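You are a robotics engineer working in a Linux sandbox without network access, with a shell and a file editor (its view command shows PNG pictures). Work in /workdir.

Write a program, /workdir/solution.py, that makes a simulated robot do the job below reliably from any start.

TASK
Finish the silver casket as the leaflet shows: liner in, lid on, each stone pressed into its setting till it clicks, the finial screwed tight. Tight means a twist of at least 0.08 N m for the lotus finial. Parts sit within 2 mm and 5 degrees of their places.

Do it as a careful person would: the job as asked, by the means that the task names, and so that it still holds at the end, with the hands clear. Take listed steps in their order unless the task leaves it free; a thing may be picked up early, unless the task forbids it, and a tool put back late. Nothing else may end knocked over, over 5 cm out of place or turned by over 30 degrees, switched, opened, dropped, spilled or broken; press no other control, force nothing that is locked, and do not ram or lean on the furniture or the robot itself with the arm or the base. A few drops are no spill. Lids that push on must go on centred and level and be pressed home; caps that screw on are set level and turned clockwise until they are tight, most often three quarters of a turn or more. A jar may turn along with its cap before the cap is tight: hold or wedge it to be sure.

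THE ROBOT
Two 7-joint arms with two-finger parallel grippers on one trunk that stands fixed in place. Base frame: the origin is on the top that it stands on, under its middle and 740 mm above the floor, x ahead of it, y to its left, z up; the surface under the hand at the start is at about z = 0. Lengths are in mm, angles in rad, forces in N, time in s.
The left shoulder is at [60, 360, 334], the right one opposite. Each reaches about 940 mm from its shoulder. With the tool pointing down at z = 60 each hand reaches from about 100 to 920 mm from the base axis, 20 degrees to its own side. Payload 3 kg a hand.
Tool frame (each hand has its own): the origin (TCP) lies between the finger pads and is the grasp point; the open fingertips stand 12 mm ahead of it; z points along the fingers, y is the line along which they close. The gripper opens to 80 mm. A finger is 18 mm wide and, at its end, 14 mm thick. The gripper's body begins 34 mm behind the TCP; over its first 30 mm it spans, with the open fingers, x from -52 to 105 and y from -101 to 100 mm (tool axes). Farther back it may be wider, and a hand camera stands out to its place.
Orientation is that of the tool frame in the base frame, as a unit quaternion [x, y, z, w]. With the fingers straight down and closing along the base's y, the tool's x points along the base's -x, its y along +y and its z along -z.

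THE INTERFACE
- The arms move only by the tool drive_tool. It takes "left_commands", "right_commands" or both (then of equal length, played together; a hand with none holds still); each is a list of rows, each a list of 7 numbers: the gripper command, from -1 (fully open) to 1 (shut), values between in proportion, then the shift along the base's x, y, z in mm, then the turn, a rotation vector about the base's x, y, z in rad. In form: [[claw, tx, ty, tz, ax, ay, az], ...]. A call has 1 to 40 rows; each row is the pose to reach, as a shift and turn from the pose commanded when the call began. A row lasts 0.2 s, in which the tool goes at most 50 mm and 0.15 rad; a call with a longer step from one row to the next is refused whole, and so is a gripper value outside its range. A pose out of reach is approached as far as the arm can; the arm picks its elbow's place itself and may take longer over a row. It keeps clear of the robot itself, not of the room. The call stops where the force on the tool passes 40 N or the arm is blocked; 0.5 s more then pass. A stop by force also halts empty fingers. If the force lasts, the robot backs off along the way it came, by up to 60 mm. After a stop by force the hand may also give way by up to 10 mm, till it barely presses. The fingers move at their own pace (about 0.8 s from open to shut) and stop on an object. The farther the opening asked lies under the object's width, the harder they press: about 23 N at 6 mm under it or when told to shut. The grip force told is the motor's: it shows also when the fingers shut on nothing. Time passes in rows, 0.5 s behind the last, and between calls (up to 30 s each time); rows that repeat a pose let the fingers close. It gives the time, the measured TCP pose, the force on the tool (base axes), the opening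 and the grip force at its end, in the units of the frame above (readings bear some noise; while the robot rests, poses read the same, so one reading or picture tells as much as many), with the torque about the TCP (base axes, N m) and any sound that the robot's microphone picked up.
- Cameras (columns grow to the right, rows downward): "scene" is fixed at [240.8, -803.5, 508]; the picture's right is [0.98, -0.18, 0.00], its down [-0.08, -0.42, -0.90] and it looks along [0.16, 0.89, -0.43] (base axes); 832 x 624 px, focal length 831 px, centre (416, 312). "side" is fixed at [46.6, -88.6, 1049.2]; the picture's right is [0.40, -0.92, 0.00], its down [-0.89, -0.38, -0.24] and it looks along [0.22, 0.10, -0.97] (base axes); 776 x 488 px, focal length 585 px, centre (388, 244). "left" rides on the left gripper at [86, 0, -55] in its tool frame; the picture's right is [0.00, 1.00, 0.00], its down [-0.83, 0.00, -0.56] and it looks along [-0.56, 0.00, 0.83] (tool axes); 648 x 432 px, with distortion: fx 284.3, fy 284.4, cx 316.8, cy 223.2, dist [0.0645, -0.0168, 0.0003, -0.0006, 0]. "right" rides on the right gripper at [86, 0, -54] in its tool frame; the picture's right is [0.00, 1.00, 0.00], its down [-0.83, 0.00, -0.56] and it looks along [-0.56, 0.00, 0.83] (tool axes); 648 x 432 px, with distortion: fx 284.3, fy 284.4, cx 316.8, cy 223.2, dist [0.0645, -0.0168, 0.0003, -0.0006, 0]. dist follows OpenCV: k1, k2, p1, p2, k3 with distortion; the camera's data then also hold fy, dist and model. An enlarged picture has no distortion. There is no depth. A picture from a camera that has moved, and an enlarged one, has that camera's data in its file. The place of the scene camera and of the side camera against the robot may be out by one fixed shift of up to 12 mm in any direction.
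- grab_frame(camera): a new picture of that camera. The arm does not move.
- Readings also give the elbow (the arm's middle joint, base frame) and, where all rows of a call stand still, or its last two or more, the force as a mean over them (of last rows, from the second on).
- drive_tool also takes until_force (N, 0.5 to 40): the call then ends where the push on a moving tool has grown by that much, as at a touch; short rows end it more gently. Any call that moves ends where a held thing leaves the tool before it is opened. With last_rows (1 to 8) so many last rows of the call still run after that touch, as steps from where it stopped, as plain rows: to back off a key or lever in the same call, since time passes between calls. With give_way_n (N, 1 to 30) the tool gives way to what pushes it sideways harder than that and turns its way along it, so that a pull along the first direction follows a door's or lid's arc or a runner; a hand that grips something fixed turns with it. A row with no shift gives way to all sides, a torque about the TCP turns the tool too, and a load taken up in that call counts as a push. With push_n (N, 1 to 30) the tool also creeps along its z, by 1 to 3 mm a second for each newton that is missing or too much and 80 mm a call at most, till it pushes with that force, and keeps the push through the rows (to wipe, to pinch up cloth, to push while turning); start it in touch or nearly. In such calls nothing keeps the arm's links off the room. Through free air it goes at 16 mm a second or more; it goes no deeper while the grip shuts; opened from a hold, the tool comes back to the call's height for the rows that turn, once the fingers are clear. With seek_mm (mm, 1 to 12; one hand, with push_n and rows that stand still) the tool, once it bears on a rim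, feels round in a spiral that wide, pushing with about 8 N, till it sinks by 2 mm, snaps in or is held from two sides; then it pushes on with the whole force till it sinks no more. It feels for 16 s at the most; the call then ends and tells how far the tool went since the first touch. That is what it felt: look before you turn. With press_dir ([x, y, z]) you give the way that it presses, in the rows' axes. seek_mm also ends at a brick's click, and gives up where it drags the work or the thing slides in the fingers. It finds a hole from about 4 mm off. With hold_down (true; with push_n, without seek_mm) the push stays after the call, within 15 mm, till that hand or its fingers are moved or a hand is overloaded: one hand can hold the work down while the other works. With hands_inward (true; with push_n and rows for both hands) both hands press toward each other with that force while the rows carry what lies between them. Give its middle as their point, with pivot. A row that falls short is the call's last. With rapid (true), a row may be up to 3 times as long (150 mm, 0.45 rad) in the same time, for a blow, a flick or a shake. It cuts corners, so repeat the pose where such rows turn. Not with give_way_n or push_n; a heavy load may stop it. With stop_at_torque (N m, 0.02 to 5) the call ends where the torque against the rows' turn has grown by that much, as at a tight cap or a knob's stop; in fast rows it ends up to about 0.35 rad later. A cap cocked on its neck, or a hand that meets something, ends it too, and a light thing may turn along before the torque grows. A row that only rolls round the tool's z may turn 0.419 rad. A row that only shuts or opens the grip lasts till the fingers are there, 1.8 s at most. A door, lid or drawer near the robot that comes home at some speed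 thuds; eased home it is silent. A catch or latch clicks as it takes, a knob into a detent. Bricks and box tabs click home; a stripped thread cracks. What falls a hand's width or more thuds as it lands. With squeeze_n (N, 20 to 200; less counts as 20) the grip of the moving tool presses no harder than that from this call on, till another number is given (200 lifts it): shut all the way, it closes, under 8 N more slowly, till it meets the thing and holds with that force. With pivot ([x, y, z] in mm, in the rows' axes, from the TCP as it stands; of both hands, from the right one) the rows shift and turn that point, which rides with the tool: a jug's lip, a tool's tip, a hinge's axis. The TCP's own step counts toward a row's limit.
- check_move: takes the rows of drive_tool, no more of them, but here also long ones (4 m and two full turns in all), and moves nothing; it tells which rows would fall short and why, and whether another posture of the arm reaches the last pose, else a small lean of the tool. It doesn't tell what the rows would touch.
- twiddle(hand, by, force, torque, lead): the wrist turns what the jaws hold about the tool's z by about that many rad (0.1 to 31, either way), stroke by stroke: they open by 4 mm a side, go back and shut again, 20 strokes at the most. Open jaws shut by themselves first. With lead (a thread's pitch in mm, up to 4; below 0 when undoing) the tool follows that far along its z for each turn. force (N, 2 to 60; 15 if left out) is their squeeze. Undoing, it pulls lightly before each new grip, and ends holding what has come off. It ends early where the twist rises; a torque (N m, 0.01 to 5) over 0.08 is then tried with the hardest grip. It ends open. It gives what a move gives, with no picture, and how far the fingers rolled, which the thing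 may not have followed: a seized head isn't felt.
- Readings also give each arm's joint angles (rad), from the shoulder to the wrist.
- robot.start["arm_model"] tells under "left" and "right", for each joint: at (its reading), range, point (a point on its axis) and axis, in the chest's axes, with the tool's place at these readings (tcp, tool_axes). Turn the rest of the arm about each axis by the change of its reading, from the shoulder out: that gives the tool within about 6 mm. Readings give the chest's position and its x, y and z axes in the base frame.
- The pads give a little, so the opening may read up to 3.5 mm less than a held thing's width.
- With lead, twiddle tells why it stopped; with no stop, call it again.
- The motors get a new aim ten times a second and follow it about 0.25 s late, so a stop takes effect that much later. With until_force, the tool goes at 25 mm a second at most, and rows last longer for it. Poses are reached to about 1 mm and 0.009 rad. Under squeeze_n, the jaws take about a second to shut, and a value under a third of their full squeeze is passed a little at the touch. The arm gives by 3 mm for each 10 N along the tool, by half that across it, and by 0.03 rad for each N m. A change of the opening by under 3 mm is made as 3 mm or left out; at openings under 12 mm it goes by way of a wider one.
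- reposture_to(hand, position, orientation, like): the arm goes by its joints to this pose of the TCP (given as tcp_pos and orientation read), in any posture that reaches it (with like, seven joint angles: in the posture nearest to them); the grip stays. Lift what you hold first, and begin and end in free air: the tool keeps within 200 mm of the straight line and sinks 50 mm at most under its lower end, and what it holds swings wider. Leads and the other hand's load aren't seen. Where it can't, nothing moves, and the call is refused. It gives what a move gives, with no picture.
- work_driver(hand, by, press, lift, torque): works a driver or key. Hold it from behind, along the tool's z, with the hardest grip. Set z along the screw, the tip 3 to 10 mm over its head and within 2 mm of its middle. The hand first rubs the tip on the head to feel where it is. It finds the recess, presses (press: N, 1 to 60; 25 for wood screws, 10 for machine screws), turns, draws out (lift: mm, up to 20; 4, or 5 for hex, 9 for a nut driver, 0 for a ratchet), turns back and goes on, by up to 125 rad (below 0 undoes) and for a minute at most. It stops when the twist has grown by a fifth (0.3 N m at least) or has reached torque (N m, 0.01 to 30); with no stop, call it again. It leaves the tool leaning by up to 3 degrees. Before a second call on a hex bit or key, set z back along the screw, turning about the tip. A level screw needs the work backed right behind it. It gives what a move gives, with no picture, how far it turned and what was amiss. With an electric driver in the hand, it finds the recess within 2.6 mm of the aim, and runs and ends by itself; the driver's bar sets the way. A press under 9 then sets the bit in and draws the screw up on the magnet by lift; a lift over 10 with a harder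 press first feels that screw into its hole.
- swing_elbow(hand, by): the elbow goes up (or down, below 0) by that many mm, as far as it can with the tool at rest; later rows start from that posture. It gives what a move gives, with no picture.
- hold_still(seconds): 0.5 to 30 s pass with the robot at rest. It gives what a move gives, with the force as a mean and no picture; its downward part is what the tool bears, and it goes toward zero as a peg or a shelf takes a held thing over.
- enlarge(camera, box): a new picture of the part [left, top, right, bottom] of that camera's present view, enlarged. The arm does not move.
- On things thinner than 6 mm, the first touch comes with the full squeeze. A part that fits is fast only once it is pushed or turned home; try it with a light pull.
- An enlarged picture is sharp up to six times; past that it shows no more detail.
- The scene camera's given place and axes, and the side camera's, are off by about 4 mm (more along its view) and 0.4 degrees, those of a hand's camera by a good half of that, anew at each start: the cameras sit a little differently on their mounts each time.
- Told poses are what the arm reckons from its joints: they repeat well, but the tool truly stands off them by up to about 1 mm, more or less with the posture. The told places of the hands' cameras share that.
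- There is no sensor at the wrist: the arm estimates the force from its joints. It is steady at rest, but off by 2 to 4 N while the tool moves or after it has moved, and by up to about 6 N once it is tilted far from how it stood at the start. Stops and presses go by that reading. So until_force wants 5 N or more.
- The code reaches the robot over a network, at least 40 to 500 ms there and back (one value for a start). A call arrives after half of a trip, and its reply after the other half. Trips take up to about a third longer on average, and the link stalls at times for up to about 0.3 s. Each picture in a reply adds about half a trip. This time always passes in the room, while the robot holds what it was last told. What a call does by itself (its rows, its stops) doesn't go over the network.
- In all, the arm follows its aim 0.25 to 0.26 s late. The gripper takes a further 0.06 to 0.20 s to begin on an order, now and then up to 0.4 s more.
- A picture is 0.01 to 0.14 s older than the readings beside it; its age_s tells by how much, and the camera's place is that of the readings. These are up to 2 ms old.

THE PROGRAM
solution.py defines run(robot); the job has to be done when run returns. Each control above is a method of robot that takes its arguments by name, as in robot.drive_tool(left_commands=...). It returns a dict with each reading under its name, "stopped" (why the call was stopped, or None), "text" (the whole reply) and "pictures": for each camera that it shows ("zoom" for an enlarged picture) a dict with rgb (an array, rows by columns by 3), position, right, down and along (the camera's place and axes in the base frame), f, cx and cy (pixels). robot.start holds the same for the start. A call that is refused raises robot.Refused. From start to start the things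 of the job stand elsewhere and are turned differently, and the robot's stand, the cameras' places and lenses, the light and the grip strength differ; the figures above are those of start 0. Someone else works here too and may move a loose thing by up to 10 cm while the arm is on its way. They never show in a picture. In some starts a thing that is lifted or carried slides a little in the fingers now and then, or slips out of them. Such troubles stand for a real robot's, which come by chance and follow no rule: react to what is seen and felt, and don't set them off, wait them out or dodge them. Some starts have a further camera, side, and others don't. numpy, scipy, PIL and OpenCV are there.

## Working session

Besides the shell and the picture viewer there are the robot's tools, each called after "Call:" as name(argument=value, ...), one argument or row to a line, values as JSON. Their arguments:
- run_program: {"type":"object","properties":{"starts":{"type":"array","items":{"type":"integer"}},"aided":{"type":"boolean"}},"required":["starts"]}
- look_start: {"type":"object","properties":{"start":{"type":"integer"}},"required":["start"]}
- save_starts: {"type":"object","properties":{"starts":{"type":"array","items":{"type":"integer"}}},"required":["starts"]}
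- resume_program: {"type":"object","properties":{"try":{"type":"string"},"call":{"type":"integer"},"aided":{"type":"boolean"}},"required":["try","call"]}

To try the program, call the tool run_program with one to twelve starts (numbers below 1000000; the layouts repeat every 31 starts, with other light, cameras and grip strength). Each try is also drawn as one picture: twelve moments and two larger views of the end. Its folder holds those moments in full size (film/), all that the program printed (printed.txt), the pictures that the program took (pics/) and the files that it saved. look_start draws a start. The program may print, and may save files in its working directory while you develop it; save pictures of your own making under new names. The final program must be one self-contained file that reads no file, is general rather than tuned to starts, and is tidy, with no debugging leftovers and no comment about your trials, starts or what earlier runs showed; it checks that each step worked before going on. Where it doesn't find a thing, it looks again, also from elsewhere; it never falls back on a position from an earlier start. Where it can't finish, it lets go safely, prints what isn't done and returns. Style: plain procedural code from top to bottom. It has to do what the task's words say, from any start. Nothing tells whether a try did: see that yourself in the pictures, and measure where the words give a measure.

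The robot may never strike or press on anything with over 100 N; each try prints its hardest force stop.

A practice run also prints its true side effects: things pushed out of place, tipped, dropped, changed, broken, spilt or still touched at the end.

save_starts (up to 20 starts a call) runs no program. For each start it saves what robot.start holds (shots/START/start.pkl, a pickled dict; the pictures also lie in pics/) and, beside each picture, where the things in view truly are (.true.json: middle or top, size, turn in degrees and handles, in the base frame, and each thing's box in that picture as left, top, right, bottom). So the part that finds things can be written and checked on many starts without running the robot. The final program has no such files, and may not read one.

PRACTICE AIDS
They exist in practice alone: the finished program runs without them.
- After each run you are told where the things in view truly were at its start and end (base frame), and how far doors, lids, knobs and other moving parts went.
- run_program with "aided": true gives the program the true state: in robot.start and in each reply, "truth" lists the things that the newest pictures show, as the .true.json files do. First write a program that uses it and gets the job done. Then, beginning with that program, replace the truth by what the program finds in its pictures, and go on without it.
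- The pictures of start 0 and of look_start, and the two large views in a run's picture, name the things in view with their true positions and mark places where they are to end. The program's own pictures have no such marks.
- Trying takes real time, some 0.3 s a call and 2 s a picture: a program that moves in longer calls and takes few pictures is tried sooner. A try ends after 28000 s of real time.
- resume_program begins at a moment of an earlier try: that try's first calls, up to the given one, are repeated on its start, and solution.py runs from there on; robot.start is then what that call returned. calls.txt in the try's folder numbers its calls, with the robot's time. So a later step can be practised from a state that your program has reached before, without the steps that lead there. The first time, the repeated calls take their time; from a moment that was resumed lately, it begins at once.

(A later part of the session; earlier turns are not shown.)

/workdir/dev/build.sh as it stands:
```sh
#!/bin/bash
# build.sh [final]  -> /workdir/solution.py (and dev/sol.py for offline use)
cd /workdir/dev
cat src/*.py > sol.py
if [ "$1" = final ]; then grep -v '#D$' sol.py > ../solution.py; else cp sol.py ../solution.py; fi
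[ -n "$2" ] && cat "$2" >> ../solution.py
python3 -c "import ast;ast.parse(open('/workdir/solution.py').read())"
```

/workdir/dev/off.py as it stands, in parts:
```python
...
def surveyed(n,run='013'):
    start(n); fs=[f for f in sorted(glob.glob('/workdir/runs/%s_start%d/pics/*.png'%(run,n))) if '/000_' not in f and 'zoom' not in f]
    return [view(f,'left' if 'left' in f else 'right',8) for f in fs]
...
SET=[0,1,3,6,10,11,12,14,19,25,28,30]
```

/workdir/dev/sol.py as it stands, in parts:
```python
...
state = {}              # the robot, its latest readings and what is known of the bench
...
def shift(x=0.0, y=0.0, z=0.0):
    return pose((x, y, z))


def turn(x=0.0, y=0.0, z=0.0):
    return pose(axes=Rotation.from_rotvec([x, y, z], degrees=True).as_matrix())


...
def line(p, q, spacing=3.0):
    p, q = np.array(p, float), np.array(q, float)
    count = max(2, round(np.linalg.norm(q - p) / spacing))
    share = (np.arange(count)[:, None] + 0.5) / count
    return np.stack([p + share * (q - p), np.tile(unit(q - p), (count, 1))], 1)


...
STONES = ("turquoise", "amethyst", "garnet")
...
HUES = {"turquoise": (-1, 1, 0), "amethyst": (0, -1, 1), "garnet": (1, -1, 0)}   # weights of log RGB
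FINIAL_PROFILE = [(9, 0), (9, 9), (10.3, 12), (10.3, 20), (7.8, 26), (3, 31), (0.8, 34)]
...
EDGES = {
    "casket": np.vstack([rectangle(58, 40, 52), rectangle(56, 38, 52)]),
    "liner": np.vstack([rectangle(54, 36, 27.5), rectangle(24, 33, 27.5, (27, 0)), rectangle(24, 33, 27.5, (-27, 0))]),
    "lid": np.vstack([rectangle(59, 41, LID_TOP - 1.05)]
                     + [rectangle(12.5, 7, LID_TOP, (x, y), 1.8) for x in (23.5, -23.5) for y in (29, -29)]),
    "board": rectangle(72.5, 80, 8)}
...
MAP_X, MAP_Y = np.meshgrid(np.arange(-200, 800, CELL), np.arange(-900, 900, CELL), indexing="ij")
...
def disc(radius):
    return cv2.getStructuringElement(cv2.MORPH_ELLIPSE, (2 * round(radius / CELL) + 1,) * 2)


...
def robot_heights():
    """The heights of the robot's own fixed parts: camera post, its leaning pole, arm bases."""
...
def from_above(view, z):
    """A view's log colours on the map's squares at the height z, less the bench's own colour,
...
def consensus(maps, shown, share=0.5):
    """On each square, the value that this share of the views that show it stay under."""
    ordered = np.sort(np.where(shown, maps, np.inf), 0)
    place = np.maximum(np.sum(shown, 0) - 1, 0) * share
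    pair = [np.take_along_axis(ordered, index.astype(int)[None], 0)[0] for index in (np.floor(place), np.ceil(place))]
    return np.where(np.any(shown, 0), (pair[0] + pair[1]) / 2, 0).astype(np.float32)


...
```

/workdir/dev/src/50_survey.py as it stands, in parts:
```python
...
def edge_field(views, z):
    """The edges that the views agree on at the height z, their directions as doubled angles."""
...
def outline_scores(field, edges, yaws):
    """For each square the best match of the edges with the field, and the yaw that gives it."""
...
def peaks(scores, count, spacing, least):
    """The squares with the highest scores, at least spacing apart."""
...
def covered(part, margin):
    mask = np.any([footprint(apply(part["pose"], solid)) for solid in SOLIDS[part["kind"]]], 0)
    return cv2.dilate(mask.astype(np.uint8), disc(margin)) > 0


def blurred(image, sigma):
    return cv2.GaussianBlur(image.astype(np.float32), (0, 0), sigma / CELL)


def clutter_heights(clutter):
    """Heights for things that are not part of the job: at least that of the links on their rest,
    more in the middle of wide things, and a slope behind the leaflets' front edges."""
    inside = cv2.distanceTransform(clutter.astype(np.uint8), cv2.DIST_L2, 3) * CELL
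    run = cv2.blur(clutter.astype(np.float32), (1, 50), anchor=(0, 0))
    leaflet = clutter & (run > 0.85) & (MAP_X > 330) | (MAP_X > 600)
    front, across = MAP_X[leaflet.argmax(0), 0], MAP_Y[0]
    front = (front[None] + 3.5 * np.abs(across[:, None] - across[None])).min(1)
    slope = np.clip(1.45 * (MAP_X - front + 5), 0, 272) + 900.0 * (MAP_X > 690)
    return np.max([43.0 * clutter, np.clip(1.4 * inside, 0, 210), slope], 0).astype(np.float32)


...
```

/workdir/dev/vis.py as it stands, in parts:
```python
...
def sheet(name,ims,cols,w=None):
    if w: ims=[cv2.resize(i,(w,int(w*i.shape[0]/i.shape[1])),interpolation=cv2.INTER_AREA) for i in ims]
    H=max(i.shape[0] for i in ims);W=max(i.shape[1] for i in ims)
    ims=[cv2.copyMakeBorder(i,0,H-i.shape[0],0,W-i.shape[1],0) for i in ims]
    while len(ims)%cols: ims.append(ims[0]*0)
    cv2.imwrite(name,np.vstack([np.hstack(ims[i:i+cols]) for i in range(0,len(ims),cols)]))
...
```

```bash
cd /workdir; cat dev/off.py dev/t_survey.py dev/vis.py dev/c5.py dev/c6.py; head -40 list.txt
```

```text
import sol,pickle,time,types,json,glob,os,re,numpy as np,cv2
from sol import *
from vis import sheet
def start(n):
    begin(types.SimpleNamespace(start=pickle.load(open('/workdir/shots/%d/start.pkl'%n,'rb')))); state['offline']=True
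def pic(f):
    f=os.path.splitext(f)[0]; c=json.load(open(f+'.json')); c['rgb']=cv2.imread(f+'.png')[:,:,::-1].copy(); return c
def view(f,hand,w):
    state['now']=dict(state['now'],**{hand+'_width':w}); return make_view(hand,pic(f))
def surveyed(n,run='013'):
    start(n); fs=[f for f in sorted(glob.glob('/workdir/runs/%s_start%d/pics/*.png'%(run,n))) if '/000_' not in f and 'zoom' not in f]
    return [view(f,'left' if 'left' in f else 'right',8) for f in fs]
def truth(n):
    out={}
    for f in glob.glob('/workdir/shots/%d/pics/*.true.json'%n):
        for t in json.load(open(f))['things']: out[(t['name'],tuple(t['centre']))]=t
    return list(out.values())
SET=[0,1,3,6,10,11,12,14,19,25,28,30]
from off import *
import sys
ims=[]
RUN=sys.argv[1] if len(sys.argv)>1 else '013'
for n in SET:
    vs=surveyed(n,RUN); t=time.time(); found,ground=read_bench(vs,[]); T=truth(n)
    out=[]
    for p in found:
        c=p['pose'][:3,3] if p['kind']!='finial' else apply(p['pose'],[0,0,17])
        d=[np.hypot(*(np.array(x['centre'])-c)[:2]) for x in T if p['kind'] in x['name'].split()[-1]]
        out.append('%s %.2f/%s'%(p['kind'][:3],p['score'],'%.0f'%min(d) if d and min(d)<15 else 'X%.0f,%.0f'%(c[0],c[1])))
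    print(n,'%.1fs'%(time.time()-t),[v[1:] for v in state['dbg'].values()],' '.join(out))
    o=cv2.applyColorMap(np.clip(ground,0,255).astype(np.uint8),cv2.COLORMAP_JET); o[state['strange']]=o[state['strange']]//2+120
    for p in found: o[covered(p,0)&~cv2.erode(covered(p,0).astype(np.uint8),disc(2)).astype(bool)]=(0,0,0) if p['kind']!='finial' else (0,255,0)
    ims.append(np.ascontiguousarray(o[60:440,180:870][::-1,::-1]))
sheet('../v/m.png',ims,3,660)
import numpy as np, cv2, pickle, glob
from scipy.spatial.transform import Rotation as Rot
from scipy.optimize import least_squares
np.set_printoptions(precision=2,suppress=True,linewidth=160)
def load(f):
    c=pickle.load(open(f,'rb')); c['R']=np.array([c['right'],c['down'],c['along']]).T; c['p']=np.array(c['position']); 
    c['img']=cv2.GaussianBlur(c['rgb'].astype(np.float32),(0,0),0.8)
    c['img']=np.log(c['img']+20)
    return c
def tool(c,h):
    r=c['reading']; return np.array(r[h+'_tcp_pos']),Rot.from_quat(r[h+'_orientation']).as_matrix()
def cor(c,k):
    return dict(c,p=c['p']+c['R']@k[:3],R=c['R']@Rot.from_rotvec(np.radians(k[3:6])).as_matrix())
def proj(c,P):
    d=(P-c['p'])@c['R']; x=d[...,0]/d[...,2]; y=d[...,1]/d[...,2]
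    if 'dist' in c:
        k1,k2,p1,p2,k3=c['dist']; r2=x*x+y*y; g=1+k1*r2+k2*r2*r2
        x,y=x*g+2*p1*x*y+p2*(r2+2*x*x),y*g+p1*(r2+2*y*y)+2*p2*x*y
    return np.stack([c['cx']+c['f']*x,c['cy']+c.get('fy',c['f'])*y],-1)
def samp(img,uv,off=0.0):
    s=uv.shape[:-1]; u=(uv.reshape(s[0],-1,2)-off).astype(np.float32)
    return cv2.remap(img,u,None,cv2.INTER_LINEAR,borderMode=cv2.BORDER_REPLICATE).reshape(*s,-1)
def rectify(c,o,ax,ay,hx,hy,res):
    xs=np.arange(-hx,hx+1e-6,res);ys=np.arange(-hy,hy+1e-6,res)
    P=np.array(o)+xs[None,:,None]*np.array(ax)+ys[:,None,None]*np.array(ay)
    return samp(c['rgb'],proj(c,P),.5)
def poly(pts,step=3,closed=True,trim=0.5):
    pts=np.array(pts,float); P=[];T=[]
    for a,b in zip(pts,np.roll(pts,-1,0)) if closed else zip(pts[:-1],pts[1:]):
        n=int(step); t=(np.arange(n)+.5)/n
        P.append(a+t[:,None]*(b-a));T.append(np.tile((b-a)/np.linalg.norm(b-a),(n,1)))
    return np.vstack(P),np.vstack(T)
def rect(a,b,z,n=20,c=(0,0)): return poly([[c[0]+a,c[1]+b,z],[c[0]-a,c[1]+b,z],[c[0]-a,c[1]-b,z],[c[0]+a,c[1]-b,z]],n)
def ring(a,b,z,n=24,c=(0,0)):
    t=np.arange(n)*2*np.pi/n; T=np.c_[-a*np.sin(t),b*np.cos(t),0*t]
    return np.c_[c[0]+a*np.cos(t),c[1]+b*np.sin(t),z+0*t],T/np.linalg.norm(T,axis=1,keepdims=True)
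def cat(*L): return np.vstack([l[0] for l in L]),np.vstack([l[1] for l in L])
def place(E,x):
    R=Rot.from_euler('xyz',x[3:6],degrees=True).as_matrix(); return E[0]@R.T+x[:3],E[1]@R.T
def normals(c,P,T):
    uv=proj(c,P); t=proj(c,P+T*.1)-uv; t/=np.linalg.norm(t,axis=-1,keepdims=True)+1e-12
    return uv,np.stack([t[...,1],-t[...,0]],-1),t
def match(c,P,T,reach):
    uv,n,t=normals(c,P,T); s=np.arange(-reach-1,reach+1.01,.5)
    pr=sum(samp(c['img'],uv[:,None]+s[None,:,None]*n[:,None]+k*t[:,None],.5) for k in(-2,0,2))/3
    g=np.linalg.norm(pr[:,2:]-pr[:,:-2],axis=2); s=s[1:-1]
    w=g*np.exp(-.5*(s/reach)**2); i=w[:,1:-1].argmax(1)+1; r=np.arange(len(i))
    a,b,d=g[r,i-1],g[r,i],g[r,i+1]; den=np.minimum(a-2*b+d,-1e-6)
    o=s[i]+.5*np.clip(.5*(a-d)/den,-1,1)
    H,W=c['img'].shape[:2]; ok=(uv[:,0]>3)&(uv[:,0]<W-3)&(uv[:,1]>3)&(uv[:,1]<H-3)&(b>=a)&(b>=d)
    return uv+o[:,None]*n,n,ok*np.minimum(b/.08,1)
def icp(model,x,reaches,prior=None,fs=.5):
    # model(x)-> list of (cam,P,T)
    x=np.array(x,float); x0=x.copy()
    for reach in reaches:
        M=[match(c,P,T,reach) for c,P,T in model(x)]
        def res(x):
            r=[((proj(c,P)-m[0])*m[1]).sum(1)*m[2] for (c,P,T),m in zip(model(x),M)]
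            if prior is not None: r.append((x-x0)/prior)
            return np.concatenate(r)
        o=least_squares(res,x,loss='cauchy',f_scale=max(fs,reach/5),max_nfev=8,x_scale=1.0); x=o.x
    return x,np.median(np.abs(o.fun))
def cem(c,E,x0,sig,n=400,it=8,seed=0):
    rng=np.random.default_rng(seed); x=np.array(x0,float); sig=np.array(sig,float)
    z=(x[:3]-c['p'])@c['R'][:,2]; ppm=c['f']/z
    for k in range(it):
        b=np.clip(sig[:2].max()*ppm*.35,.8,6)
        im=cv2.GaussianBlur(c['img'].mean(2),(0,0),b); G=np.dstack([cv2.Sobel(im,-1,1,0),cv2.Sobel(im,-1,0,1)])*b/8
        X=x+rng.normal(size=(n,6))*sig; X[0]=x
        R=Rot.from_euler('xyz',X[:,3:],degrees=True).as_matrix()
        uv=proj(c,E[0]@R.transpose(0,2,1)+X[:,None,:3]); nn=normals(c,*place(E,x))[1]
        s=np.tanh(np.abs((samp(G,uv,.5)*nn).sum(2))/.05).mean(1)
        e=X[np.argsort(-s)[:n//16]]; x=e.mean(0); sig=np.maximum(e.std(0)*1.2,sig*.4)
    return x,s.max()
def draw(c,P,scale=1):
    im=c['rgb'][:,:,::-1].copy(); im=cv2.resize(im,None,fx=scale,fy=scale)
    for u in proj(c,P)*scale: cv2.circle(im,(int(u[0]),int(u[1])),1,(0,255,0),-1)
    return im
def sheet(name,ims,cols,w=None):
    if w: ims=[cv2.resize(i,(w,int(w*i.shape[0]/i.shape[1])),interpolation=cv2.INTER_AREA) for i in ims]
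    H=max(i.shape[0] for i in ims);W=max(i.shape[1] for i in ims)
    ims=[cv2.copyMakeBorder(i,0,H-i.shape[0],0,W-i.shape[1],0) for i in ims]
    while len(ims)%cols: ims.append(ims[0]*0)
    cv2.imwrite(name,np.vstack([np.hstack(ims[i:i+cols]) for i in range(0,len(ims),cols)]))
def grid(im,hx,hy,res,st=1,lab=5):
    im=np.ascontiguousarray(im[:,:,::-1])
    for v in np.arange(-300,301,st):
        i=int(round((v+hx)/res)); j=int(round((v+hy)/res))
        col=(0,255,255) if v%lab==0 else (0,160,160)
        if abs(v)<=hx: cv2.line(im,(i,0),(i,6),col); cv2.putText(im,str(v),(i-8,18),0,.35,col) if v%lab==0 else 0
        if abs(v)<=hy: cv2.line(im,(0,j),(6,j),col); cv2.putText(im,str(v),(8,j+4),0,.35,col) if v%lab==0 else 0
    return im
from vis import *
D='../runs/005_start1/'; k=np.load('k004.npy')
def L(n): return [cor(load(f),k) for f in sorted(glob.glob(D+n+'_*.pkl'))]
W={'tq':[-1,1,0],'am':[0,-1,1],'ga':[1,-1,0]}
A=np.arange(96)*2*np.pi/96; N=np.c_[np.cos(A),np.sin(A)]
def hull(c,w):
    s=np.log(cv2.GaussianBlur(c['rgb'].astype(np.float32),(0,0),1)+12)@np.array(w,np.float32)
    bg=np.median(s); fg=np.median(s[s>bg+.4]); m=(s>(bg+fg)/2).astype(np.uint8)
    n,lab,st,_=cv2.connectedComponentsWithStats(m); m=lab==1+st[1:,4].argmax()
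    print('  bg fg',bg,fg,np.percentile(s[m],[5,95]))
    pts=np.argwhere(m)[:,::-1]+.5
    return (pts@N.T).max(0)+.3
def mesh(a,b,n,prof):
    t=np.arange(n)*2*np.pi/n; o=np.c_[a*np.cos(t),b*np.sin(t)] if n>4 else np.array([[a,b],[-a,b],[-a,-b],[a,-b]])
    return np.vstack([np.c_[o*s,np.full(n,z)] for s,z in prof])
ims=[]
for nm,x0,(a,b,H),ns in (('tq',[225,191.7,0,123],(8,11,11),(16,20,24)),('am',[360,-11.3,0,-127],(6.5,6.5,10),(4,)),('ga',[275,160.7,0,-81],(6,6,10),(16,20,24,32))):
    cs=L(nm); hs=[hull(c,W[nm]) for c in cs]
    for n in ns:
        def V(x): 
            prof=[(x[4],0),(x[5],x[6]),(x[7],H-x[8]),(x[9],H)]
            return place((mesh(a,b,n,prof),np.zeros((1,3))),np.r_[x[:3],0,0,x[3]])[0]
        def res(x): return np.concatenate([(proj(c,V(x)+np.r_[x[10+2*i:12+2*i],0])@N.T).max(0)-h for i,(c,h) in enumerate(zip(cs,hs))]+[x[10:]*3,[(x[7]-.8)*1,(x[9]-.45)*1,(x[8]-1)*1]])
        o=least_squares(res,[*x0,1,1,7,.8,1,.45]+[0,0]*len(cs)); print(nm,n,o.x,np.sqrt(np.mean(o.fun**2)))
    for i in(0,1,len(cs)-1): ims.append(draw(cs[i],V(o.x)+np.r_[o.x[10+2*i:12+2*i],0])[50:390,150:500])
sheet('../v/m.png',ims,5)
from vis import *
D='../runs/005_start1/'; k=np.load('k004.npy')
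c=cor(load(D+'lid_on.pkl'),k)
pan=cat(*[rect(12.5,7,0,10,(sx*23.5,sy*29)) for sx in(1,-1) for sy in(1,-1)],rect(59,41,-1.05,20))
print(icp(lambda x:[(c,*place(pan,x))],[263,61,56,0,0,90],[4,3,2]))
D='../runs/004_start1/'
def fin(c,x):
    # x: base xyz, yaw, pitch
    a,e=np.radians(x[3:5]); d=np.array([np.cos(a)*np.cos(e),np.sin(a)*np.cos(e),np.sin(e)]); v=c['p']-x[:3]-d*15; s=np.cross(d,v); s/=np.linalg.norm(s); t=np.cross(s,d)
    P=[];T=[]
    for h,r in [(1,9),(3,9),(5,9),(7,9),(13,10.3),(15,10.3),(17,10.3),(19,10.3)]:
        for g in(1,-1): P.append(x[:3]+d*h+g*s*r);T.append(d)
    for w in np.arange(24)*np.pi/12:
        if np.sin(w)>0 or v@d<-15: P.append(x[:3]+9*(s*np.cos(w)+t*np.sin(w)));T.append(-s*np.sin(w)+t*np.cos(w))
    return np.array(P),np.array(T)
cs=[cor(load(f),k) for f in sorted(glob.glob(D+'fin_*.pkl')) if 'w.' not in f]
a=np.radians(-52)
x,r=icp(lambda x:[(c,*fin(c,x)) for c in cs],[122+17*np.cos(a),-82.4+17*np.sin(a),10.2,128,0],[12,8,5,3,2]); print(x,r)
== start 0 ['scene', 'right', 'left', 'side'] L [625.1, 225.9, 340.0] R [607.8, -254.5, 292.0] chest [-0.0, -0.1, 334.0] sh [60.0, 360.0, 0.0] scene [ 240.8 -803.5  508. ]
    casket lid [68, 142, 16] [118, 82, 32] yaw 178.0 tilt 0 
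    leaflet [564, -560, 133] [420, 193, 265] yaw -90.0 tilt 0 
    leaflet [583, -44, 133] [420, 193, 265] yaw -84.0 tilt 0 
    lotus finial [138, -94, 11] [21, 21, 34] yaw 11.0 tilt 90 
    oval turquoise [261, -146, 14] [16, 22, 11] yaw -81.0 tilt 0 
    oval turquoise [335, -256, 5] [16, 22, 11] yaw -69.0 tilt 176 
    round garnet [154, 54, 5] [12, 12, 10] yaw 59.0 tilt 0 
    round garnet [176, -38, 5] [12, 12, 10] yaw 106.0 tilt 0 
    round garnet [370, -3, 5] [12, 12, 10] yaw 136.0 tilt 0 
    round garnet [411, 11, 5] [12, 12, 10] yaw 170.0 tilt 0 
    sorting board [295, -162, 4] [145, 160, 8] yaw -90.0 tilt 0 
    square amethyst [92, -72, 5] [13, 13, 10] yaw -76.0 tilt 0 
    square amethyst [365, -56, 5] [13, 13, 10] yaw -150.0 tilt 0 
    teal-stone link [293, -392, 25] [40, 10, 34] yaw -90.0 tilt 0 
    teal-stone link [353, -392, 25] [40, 10, 34] yaw -90.0 tilt 0 
    velvet liner [398, 268, 14] [108, 72, 28] yaw -57.0 tilt 0 
== start 1 ['scene', 'right', 'left', 'side'] L [473.4, 224.4, 320.4] R [492.3, -187.7, 340.1] chest [0.3, -0.2, 334.0] sh [60.0, 360.0, 0.0] scene [605.8 670.1 624.4]
    casket lid [261, 318, 16] [118, 82, 32] yaw 21.0 tilt 0 
    leaflet [587, 121, 133] [420, 193, 265] yaw -86.0 tilt 0 
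    lotus finial [122, -83, 11] [21, 21, 34] yaw -52.0 tilt 90 
    oval turquoise [225, 191, 6] [16, 22, 11] yaw 123.0 tilt 0 
    oval turquoise [403, -29, 6] [16, 22, 11] yaw 19.0 tilt 0 
    round garnet [100, -200, 5] [12, 12, 10] yaw -137.0 tilt 0 
    round garnet [145, -34, 5] [12, 12, 10] yaw -135.0 tilt 0 
    round garnet [171, -158, 5] [12, 12, 10] yaw -102.0 tilt 0 
    round garnet [275, 160, 5] [12, 12, 10] yaw -81.0 tilt 0 
    silver casket [263, 60, 32] [116, 80, 40] yaw -90.0 tilt 0 
    sorting board [283, -125, 4] [145, 160, 8] yaw -90.0 tilt 0 
    square amethyst [202, -249, 5] [13, 13, 10] yaw 152.0 tilt 0 
    square amethyst [360, -12, 5] [13, 13, 10] yaw -127.0 tilt 0 
    teal-stone link [293, -342, 25] [40, 10, 34] yaw -90.0 tilt 0 
    teal-stone link [353, -342, 25] [40, 10, 34] yaw -90.0 tilt 0 
    velvet liner [119, 74, 14] [108, 72, 28] yaw -109.0 tilt 0 
== start 2 ['scene', 'right', 'left', 'side'] L [544.2, 251.9, 301.0] R [659.1, -217.2, 321.7] chest [0.1, -0.1, 334.1] sh [60.0, 360.0, 0.0] scene [ 618.3 -732.9  522.2]
    casket lid [376, 370, 16] [118, 82, 32] yaw -76.0 tilt 0 
    leaflet [564, -510, 133] [420, 193, 265] yaw -90.0 tilt 0 
    leaflet [575, 110, 133] [420, 193, 265] yaw -84.0 tilt 0 
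    lotus finial [265, 183, 11] [21, 21, 34] yaw -116.0 tilt 90 
    oval turquoise [86, 75, 6] [16, 22, 11] yaw -163.0 tilt 0 
```

View /workdir/start0/pics/000_scene.png

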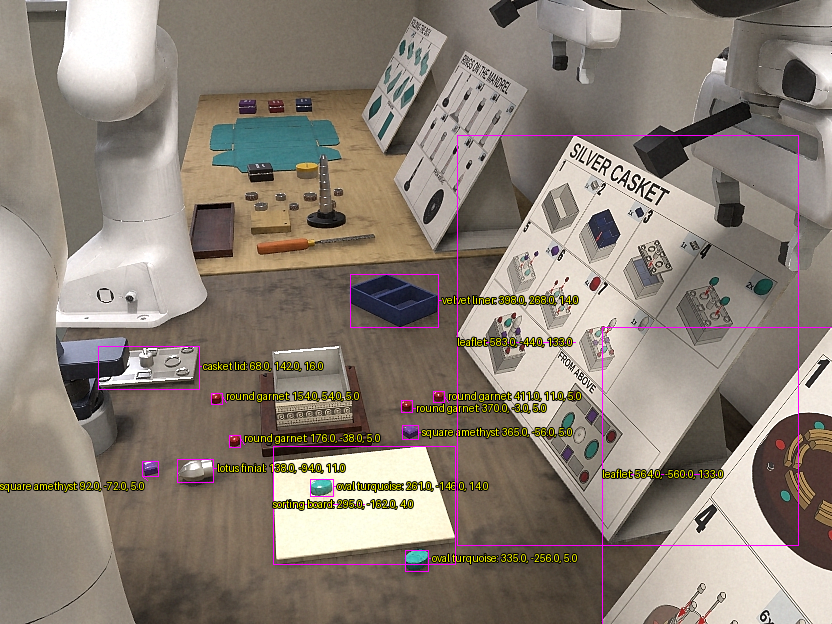

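```bash
cd /workdir/dev; ./build.sh; cat > t1.py <<'E'
from off import *
ims=[]
for n in SET:
    vs=surveyed(n)
    colours, shown = map(np.array, zip(*[from_above(v, 6) for v in vs]))
    c=np.dstack([consensus(colours[...,k],shown,.5) for k in range(3)])
    o=np.clip(110+c*110,0,255).astype(np.uint8)[:,:,::-1]
    ims.append(np.ascontiguousarray(o[60:440,180:870][::-1,::-1]))
sheet('../v/m.png',ims,3,660)
E
python3 t1.py
```

```text
(no output)
```

View /workdir/v/m.png

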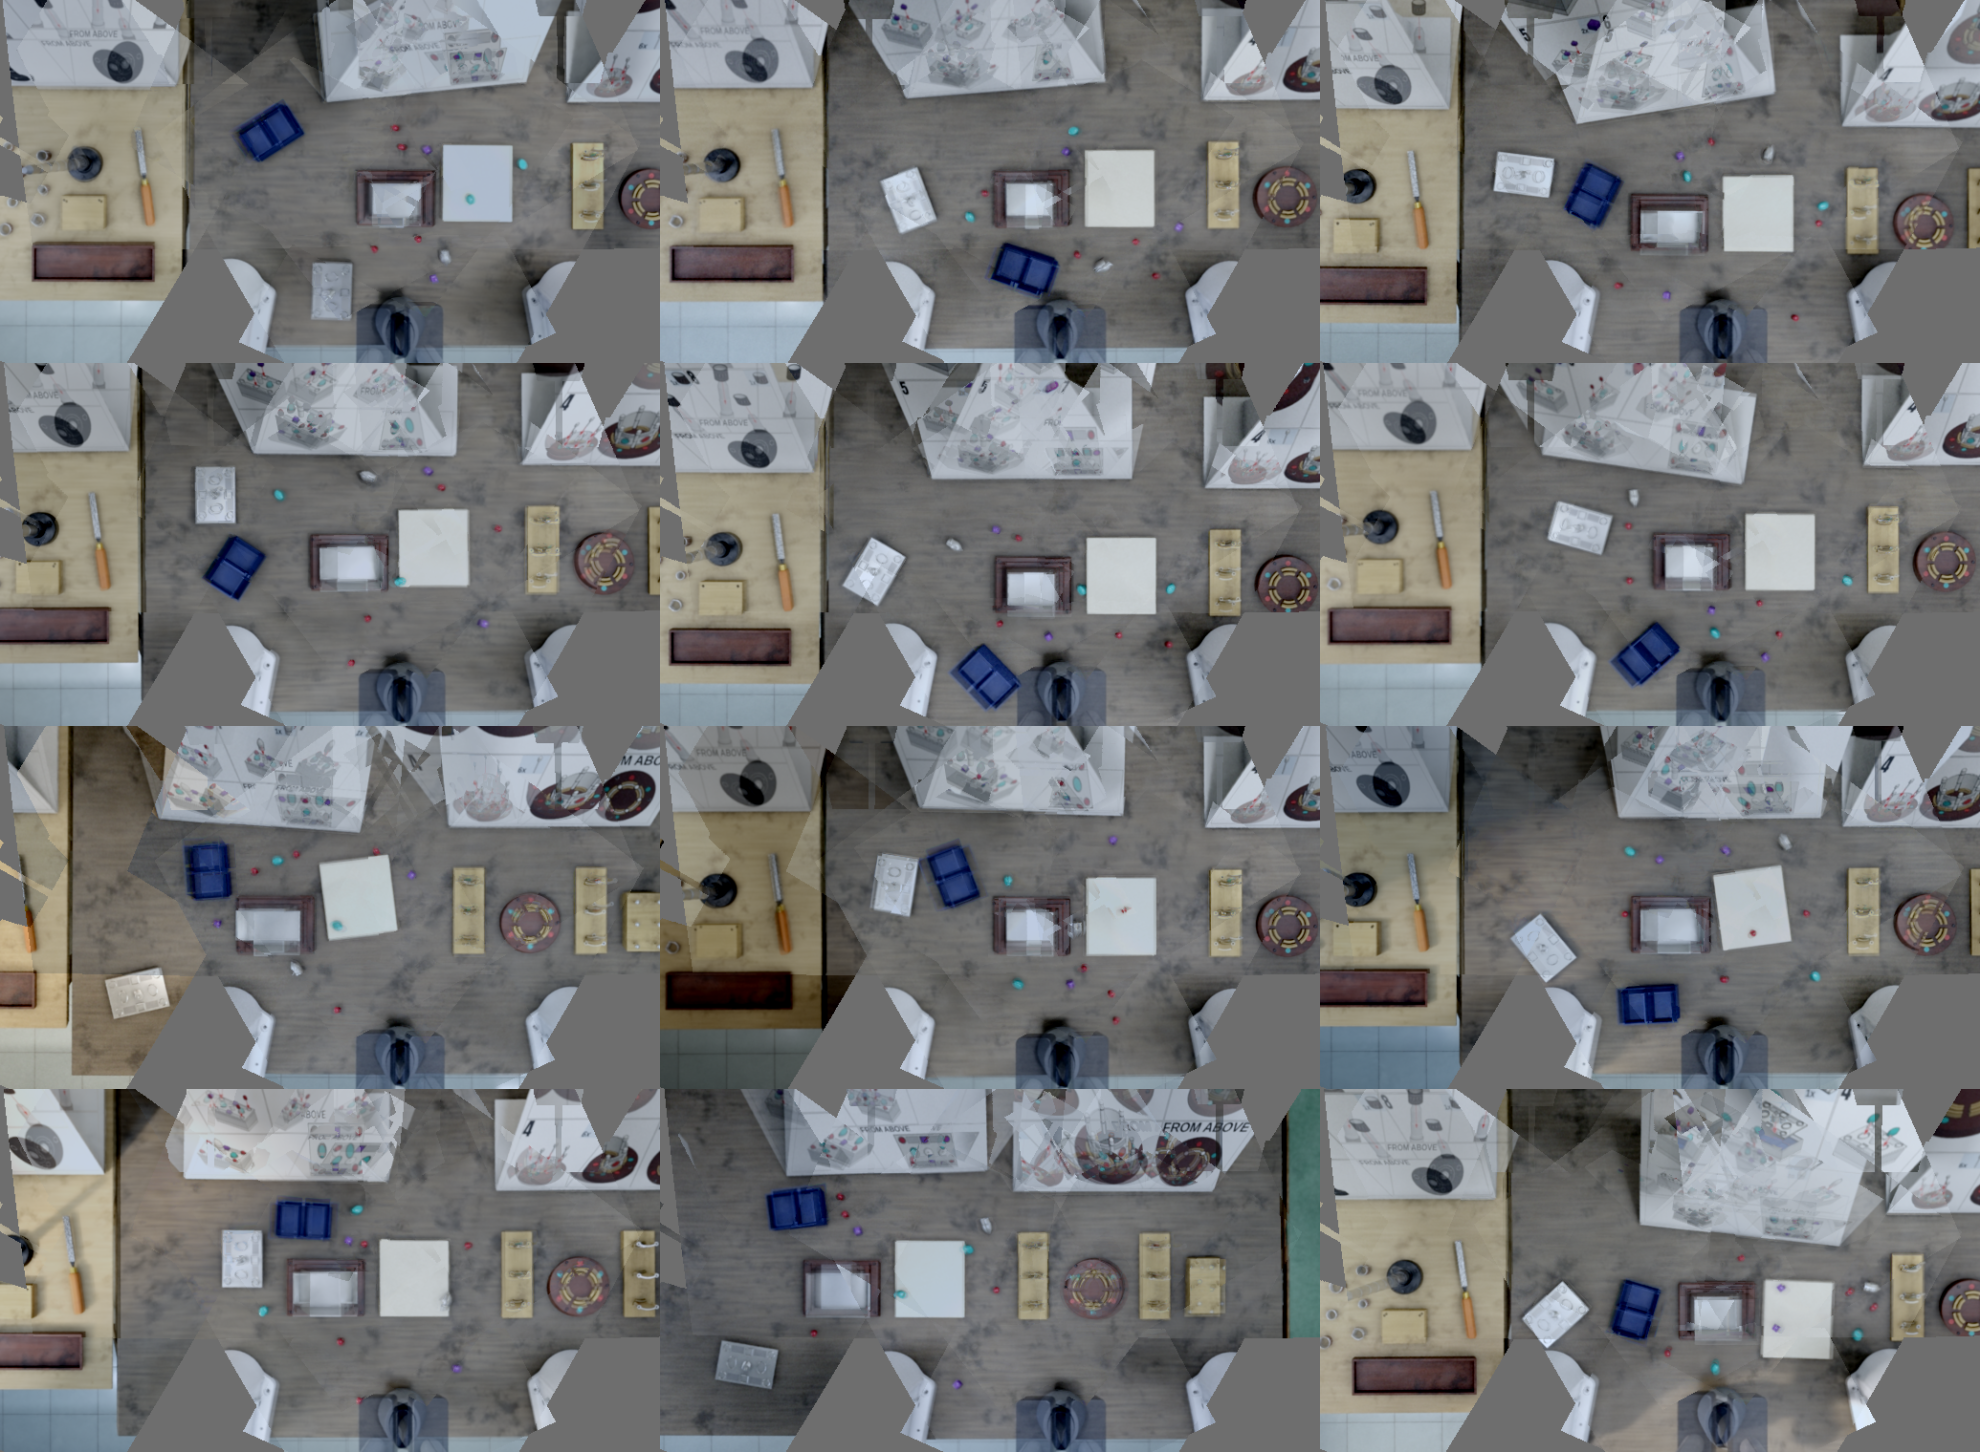

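```bash
cd /workdir/dev; python3 - <<'E'
import re
s=open('src/50_survey.py').read()
a=s.index('def clutter_heights'); 
s=s[:a]+'''def standing_out(image, size):
    """How far each patch of that size exceeds its surroundings."""
    return blurred(image, size / 4) - blurred(image, size * 1.2)


def leaflet_heights(bright):
    """The slopes of the leaflets, whose front edges show as long steps from dark to bright."""
    step = cv2.filter2D(bright, -1, np.float32([[-0.2]] * 5 + [[0.2]] * 5)).clip(-0.3, 0.3)
    scores, yaws = outline_scores(step + 0j, line((0, -210, 0), (0, 210, 0)), np.arange(-15, 16, 1.5))
    heights = 1.45 * (MAP_X - 505)
    for at in peaks(scores * (MAP_X > 350) * (MAP_X < 560), 3, 380, 0.08):
        offset = (MAP_X - MAP_X[at] + 1j * (MAP_Y - MAP_Y[at])) * np.exp(-1j * np.radians(yaws[at]))
        heights = np.maximum(heights, 1.45 * (offset.real + 4) - 5 * np.maximum(np.abs(offset.imag) - 225, 0))
    return heights.clip(0, 272) + 900 * (MAP_X > 690)


def other_work(yellow, casket):
    """The heights of the neighbours' work to both sides, and of their wooden rests near by."""
    rests = (blurred(yellow, 3) - blurred(yellow, 70) > 0.14).astype(np.uint8)
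    rests = cv2.morphologyEx(cv2.morphologyEx(rests, cv2.MORPH_CLOSE, disc(8)), cv2.MORPH_OPEN, disc(16))
    away = np.abs(MAP_Y - casket[1, 3])
    return np.maximum(43 * rests * (away > 300), np.clip(1.4 * (away - 450), 0, 210))


def find_boxes(views, kinds, allowed, tints):
    """Finds the large things of these kinds by their outlines, each where no other lies."""
    found = []
    for kind in kinds:
        scores, yaws = outline_scores(edge_field(views, EDGES[kind][0, 0, 2]), EDGES[kind], range(0, 180, 3))
        scores *= allowed & ((blurred(tints["amethyst"], 15) > 0.25) == (kind == "liner"))
        state.setdefault("dbg", {})[kind] = [round(float(scores[a]), 2) for a in peaks(scores, 2, 40, 0)]  #D
        for at in peaks(scores, 1, 60, 0.2):
            found.append(dict(kind=kind, score=scores[at], pose=shift(MAP_X[at], MAP_Y[at]) @ turn(z=yaws[at])))
            allowed = allowed & ~covered(found[-1], 30)
    return found


def find_small(views, allowed, tints):
    """Finds the stones by their colours and the lying finial by its outline."""
    found = []
    for kind in STONES:
        scores = standing_out(tints[kind], 12) * allowed
        for at in peaks(scores, 6, 18 if kind == "turquoise" else 11, 0.18):
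            found.append(dict(kind=kind, score=scores[at], pose=shift(MAP_X[at], MAP_Y[at])))
    flank = np.array([[z - 16, radius, 0] for radius, z in FINIAL_PROFILE])
    outline = [line(p * [1, side, 1], q * [1, side, 1], 2) for p, q in zip(flank, flank[1:]) for side in (1, -1)]
    outline = np.vstack(outline + [line((-16, -9, 0), (-16, 9, 0), 2)])
    for z in (0, 8):
        scores, yaws = outline_scores(edge_field(views, z + 12), outline, range(0, 360, 10))
        scores *= allowed & (np.max([standing_out(tint, 16) for tint in tints.values()], 0) < 0.12)
        for at in peaks(scores * (np.abs(state["floor"] - z) < 4), 3, 25, 0.15):
            lying = shift(MAP_X[at], MAP_Y[at], z + 10.3) @ turn(z=yaws[at]) @ shift(x=-16) @ turn(y=90)
            found.append(dict(kind="finial", score=scores[at], pose=lying))
    return found


def read_bench(views):
    """Maps the bench from the views and lists the things of the job that lie on it."""
    colours, shown = map(np.array, zip(*[from_above(view, 6) for view in views]))
    tints = {kind: consensus(colours @ np.float32(hue), shown) for kind, hue in HUES.items()}
    leaflets = leaflet_heights(consensus(colours.mean(3), shown))
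    allowed = (MAP_X > -45) & shown.any(0) & (robot_heights() < 30) & (leaflets < 12)
    parts = find_boxes(views, ["casket"], allowed, tints)
    others = other_work(consensus(colours @ np.float32([0.5, 0.5, -1]), shown), parts[0]["pose"])
    state["ground"] = np.max([leaflets, others, robot_heights()], 0).astype(np.float32)
    allowed &= (others < 30) & ~covered(parts[0], 2)
    parts += find_boxes(views, ["liner", "board", "lid"], allowed & ~covered(parts[0], 30), tints)
    state["floor"] = 0 * MAP_X
    for part in parts:
        if part["kind"] == "board":
            state["floor"] = 8.0 * covered(part, 0)
        else:
            allowed &= ~covered(part, 2)
    return parts + find_small(views, allowed, tints)
'''
open('src/50_survey.py','w').write(s)
t=open('t_survey.py').read()
t=t.replace("found,ground=read_bench(vs,[])","found=read_bench(vs); ground=state['ground']").replace("; o[state['strange']]=o[state['strange']]//2+120","; o=o//2+np.clip(55+consensus(*map(np.array,zip(*[(c.mean(2),s) for c,s in [from_above(v,6) for v in vs]])))*60,0,127).astype(np.uint8)[...,None]")
open('t_survey.py','w').write(t)
E
./build.sh; python3 t_survey.py
```

```text
0 14.6s [[0.37], [0.37], [0.31], [0.19]] cas 0.66/X266,12 lin 0.62/2 boa 0.71/2 lid 0.39/2 tur 0.74/2 tur 0.46/4 ame 0.56/6 ame 0.54/2 ame 0.21/X346,302 ame 0.21/X394,332 ame 0.20/X456,256 ame 0.20/X408,332 gar 0.56/1 gar 0.55/3 gar 0.52/1 gar 0.51/3 fin 0.43/4 fin 0.31/X351,-346 fin 0.31/X290,-401 fin 0.19/X230,-211 fin 0.18/X366,-195 fin 0.17/X366,-115
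1 13.9s [[0.38], [0.38], [0.31], [0.21]] cas 0.70/2 lin 0.67/2 boa 0.75/1 lid 0.50/1 tur 0.67/6 tur 0.61/3 ame 0.52/4 ame 0.52/3 ame 0.26/X98,144 ame 0.21/8 ame 0.21/X92,134 ame 0.19/X110,140 gar 0.53/2 gar 0.51/2 gar 0.51/4 gar 0.51/1 fin 0.44/3 fin 0.34/X488,221 fin 0.29/X294,-343 fin 0.22/X356,-67 fin 0.21/X229,-180 fin 0.21/X356,-173
3 13.8s [[0.34], [0.35], [0.33], [0.23]] cas 0.65/X212,108 lin 0.65/3 boa 0.78/3 lid 0.53/3 tur 0.57/4 tur 0.57/1 ame 0.59/3 ame 0.55/4 ame 0.23/X208,266 ame 0.20/X244,324 ame 0.20/X322,286 gar 0.58/1 gar 0.57/3 gar 0.55/3 gar 0.54/4 gar 0.19/X60,116 fin 0.50/5 fin 0.33/X299,-252 fin 0.31/X55,-280 fin 0.22/X304,-33 fin 0.21/X164,-123 fin 0.19/X164,-27
6 13.6s [[0.38], [0.35], [0.32], [0.21]] cas 0.67/2 lin 0.63/4 boa 0.69/2 lid 0.49/3 tur 0.71/1 tur 0.59/6 ame 0.55/1 ame 0.49/2 ame 0.21/X192,356 ame 0.20/X310,352 ame 0.19/X216,394 gar 0.61/4 gar 0.56/2 gar 0.54/3 gar 0.51/3 fin 0.53/3 fin 0.34/X241,400 fin 0.30/X245,16 fin 0.26/X249,4 fin 0.24/X362,-21 fin 0.23/X231,-136
10 13.6s [[0.36], [0.35], [0.34], [0.15]] cas 0.67/1 lin 0.62/3 boa 0.81/1 lid 0.37/3 tur 0.63/2 tur 0.62/4 ame 0.56/1 ame 0.54/3 ame 0.21/X-36,146 gar 0.57/2 gar 0.56/0 gar 0.55/2 gar 0.50/1 fin 0.49/2 fin 0.32/X305,-300 fin 0.31/X68,19 fin 0.23/X162,-169 fin 0.21/X306,-71 fin 0.19/X306,-169
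11 13.6s [[0.39], [0.33], [0.33], [0.22]] cas 0.71/X264,62 lin 0.60/1 boa 0.74/X284,-124 lid 0.52/4 tur 0.62/2 tur 0.58/7 ame 0.51/1 ame 0.50/1 ame 0.21/X12,172 gar 0.56/3 gar 0.54/X222,192 gar 0.52/X338,194 gar 0.51/4 fin 0.59/4 fin 0.31/X55,-274 fin 0.28/X69,275 fin 0.19/X354,-71 fin 0.19/X218,-75 fin 0.18/X218,-173
12 13.6s [[0.43], [0.38], [0.34], [0.2]] cas 0.64/X262,262 lin 0.64/1 boa 0.68/2 lid 0.45/5 tur 0.68/3 tur 0.52/4 ame 0.55/4 ame 0.53/3 ame 0.20/7 gar 0.60/1 gar 0.59/2 gar 0.56/1 gar 0.56/1 fin 0.51/4 fin 0.31/X405,440 fin 0.30/X69,279 fin 0.25/X242,137 fin 0.22/X382,153 fin 0.20/X394,47
14 13.3s [[0.37], [0.36], [0.3], [0.17]] cas 0.63/X262,60 lin 0.61/1 boa 0.67/3 lid 0.35/6 tur 0.65/2 tur 0.62/4 ame 0.57/2 ame 0.52/3 ame 0.21/X402,276 gar 0.58/2 gar 0.57/2 gar 0.53/2 gar 0.22/2 fin 0.47/4 fin 0.31/X351,-300 fin 0.31/X369,288 fin 0.23/X212,-179 fin 0.23/X352,-73 fin 0.21/X212,-73
19 13.7s [[0.37], [0.33], [0.27], [0.17]] cas 0.60/X264,108 lin 0.57/8 boa 0.65/5 lid 0.41/0 tur 0.73/3 tur 0.59/6 ame 0.56/2 ame 0.47/5 ame 0.25/X58,200 ame 0.24/X62,98 ame 0.22/X124,204 ame 0.21/X60,154 gar 0.59/5 gar 0.57/X284,202 gar 0.56/4 gar 0.52/5 gar 0.18/X400,130 fin 0.54/6 fin 0.29/X61,-280 fin 0.28/X221,28 fin 0.23/X303,8 fin 0.20/X233,-4 fin 0.20/X362,-15
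25 14.2s [[0.39], [0.35], [0.35], [0.18]] cas 0.71/X264,158 lin 0.69/2 boa 0.75/X284,-28 lid 0.44/2 tur 0.72/2 tur 0.59/2 ame 0.52/2 ame 0.51/3 ame 0.23/X434,258 ame 0.20/X388,260 gar 0.57/3 gar 0.54/2 gar 0.52/0 gar 0.49/4 fin 0.30/X359,-200 fin 0.29/X67,273 fin 0.27/X94,-277 fin 0.33/1 fin 0.23/X352,13 fin 0.23/X227,38
28 13.2s [[0.44], [0.37], [0.32], [0.19]] cas 0.64/1 lin 0.63/1 boa 0.76/X282,274 lid 0.43/0 tur 0.67/4 tur 0.61/5 ame 0.57/4 ame 0.57/1 ame 0.22/X458,602 ame 0.21/X468,510 ame 0.19/X468,522 gar 0.57/2 gar 0.57/2 gar 0.56/2 gar 0.55/2 fin 0.48/1 fin 0.37/X73,898 fin 0.32/X409,896 fin 0.25/X252,325 fin 0.20/X352,219 fin 0.20/X352,321
30 13.1s [[0.33], [0.34], [0.29], [0.21]] cas 0.56/X218,10 lin 0.58/1 boa 0.64/X196,-158 lid 0.49/1 tur 0.70/0 tur 0.58/2 ame 0.46/4 ame 0.45/4 ame 0.22/X166,210 gar 0.55/4 gar 0.54/4 gar 0.54/4 gar 0.49/4 fin 0.50/4 fin 0.32/X49,-254 fin 0.30/X45,-282 fin 0.28/X126,-203 fin 0.23/X263,-96 fin 0.21/X187,-109
```

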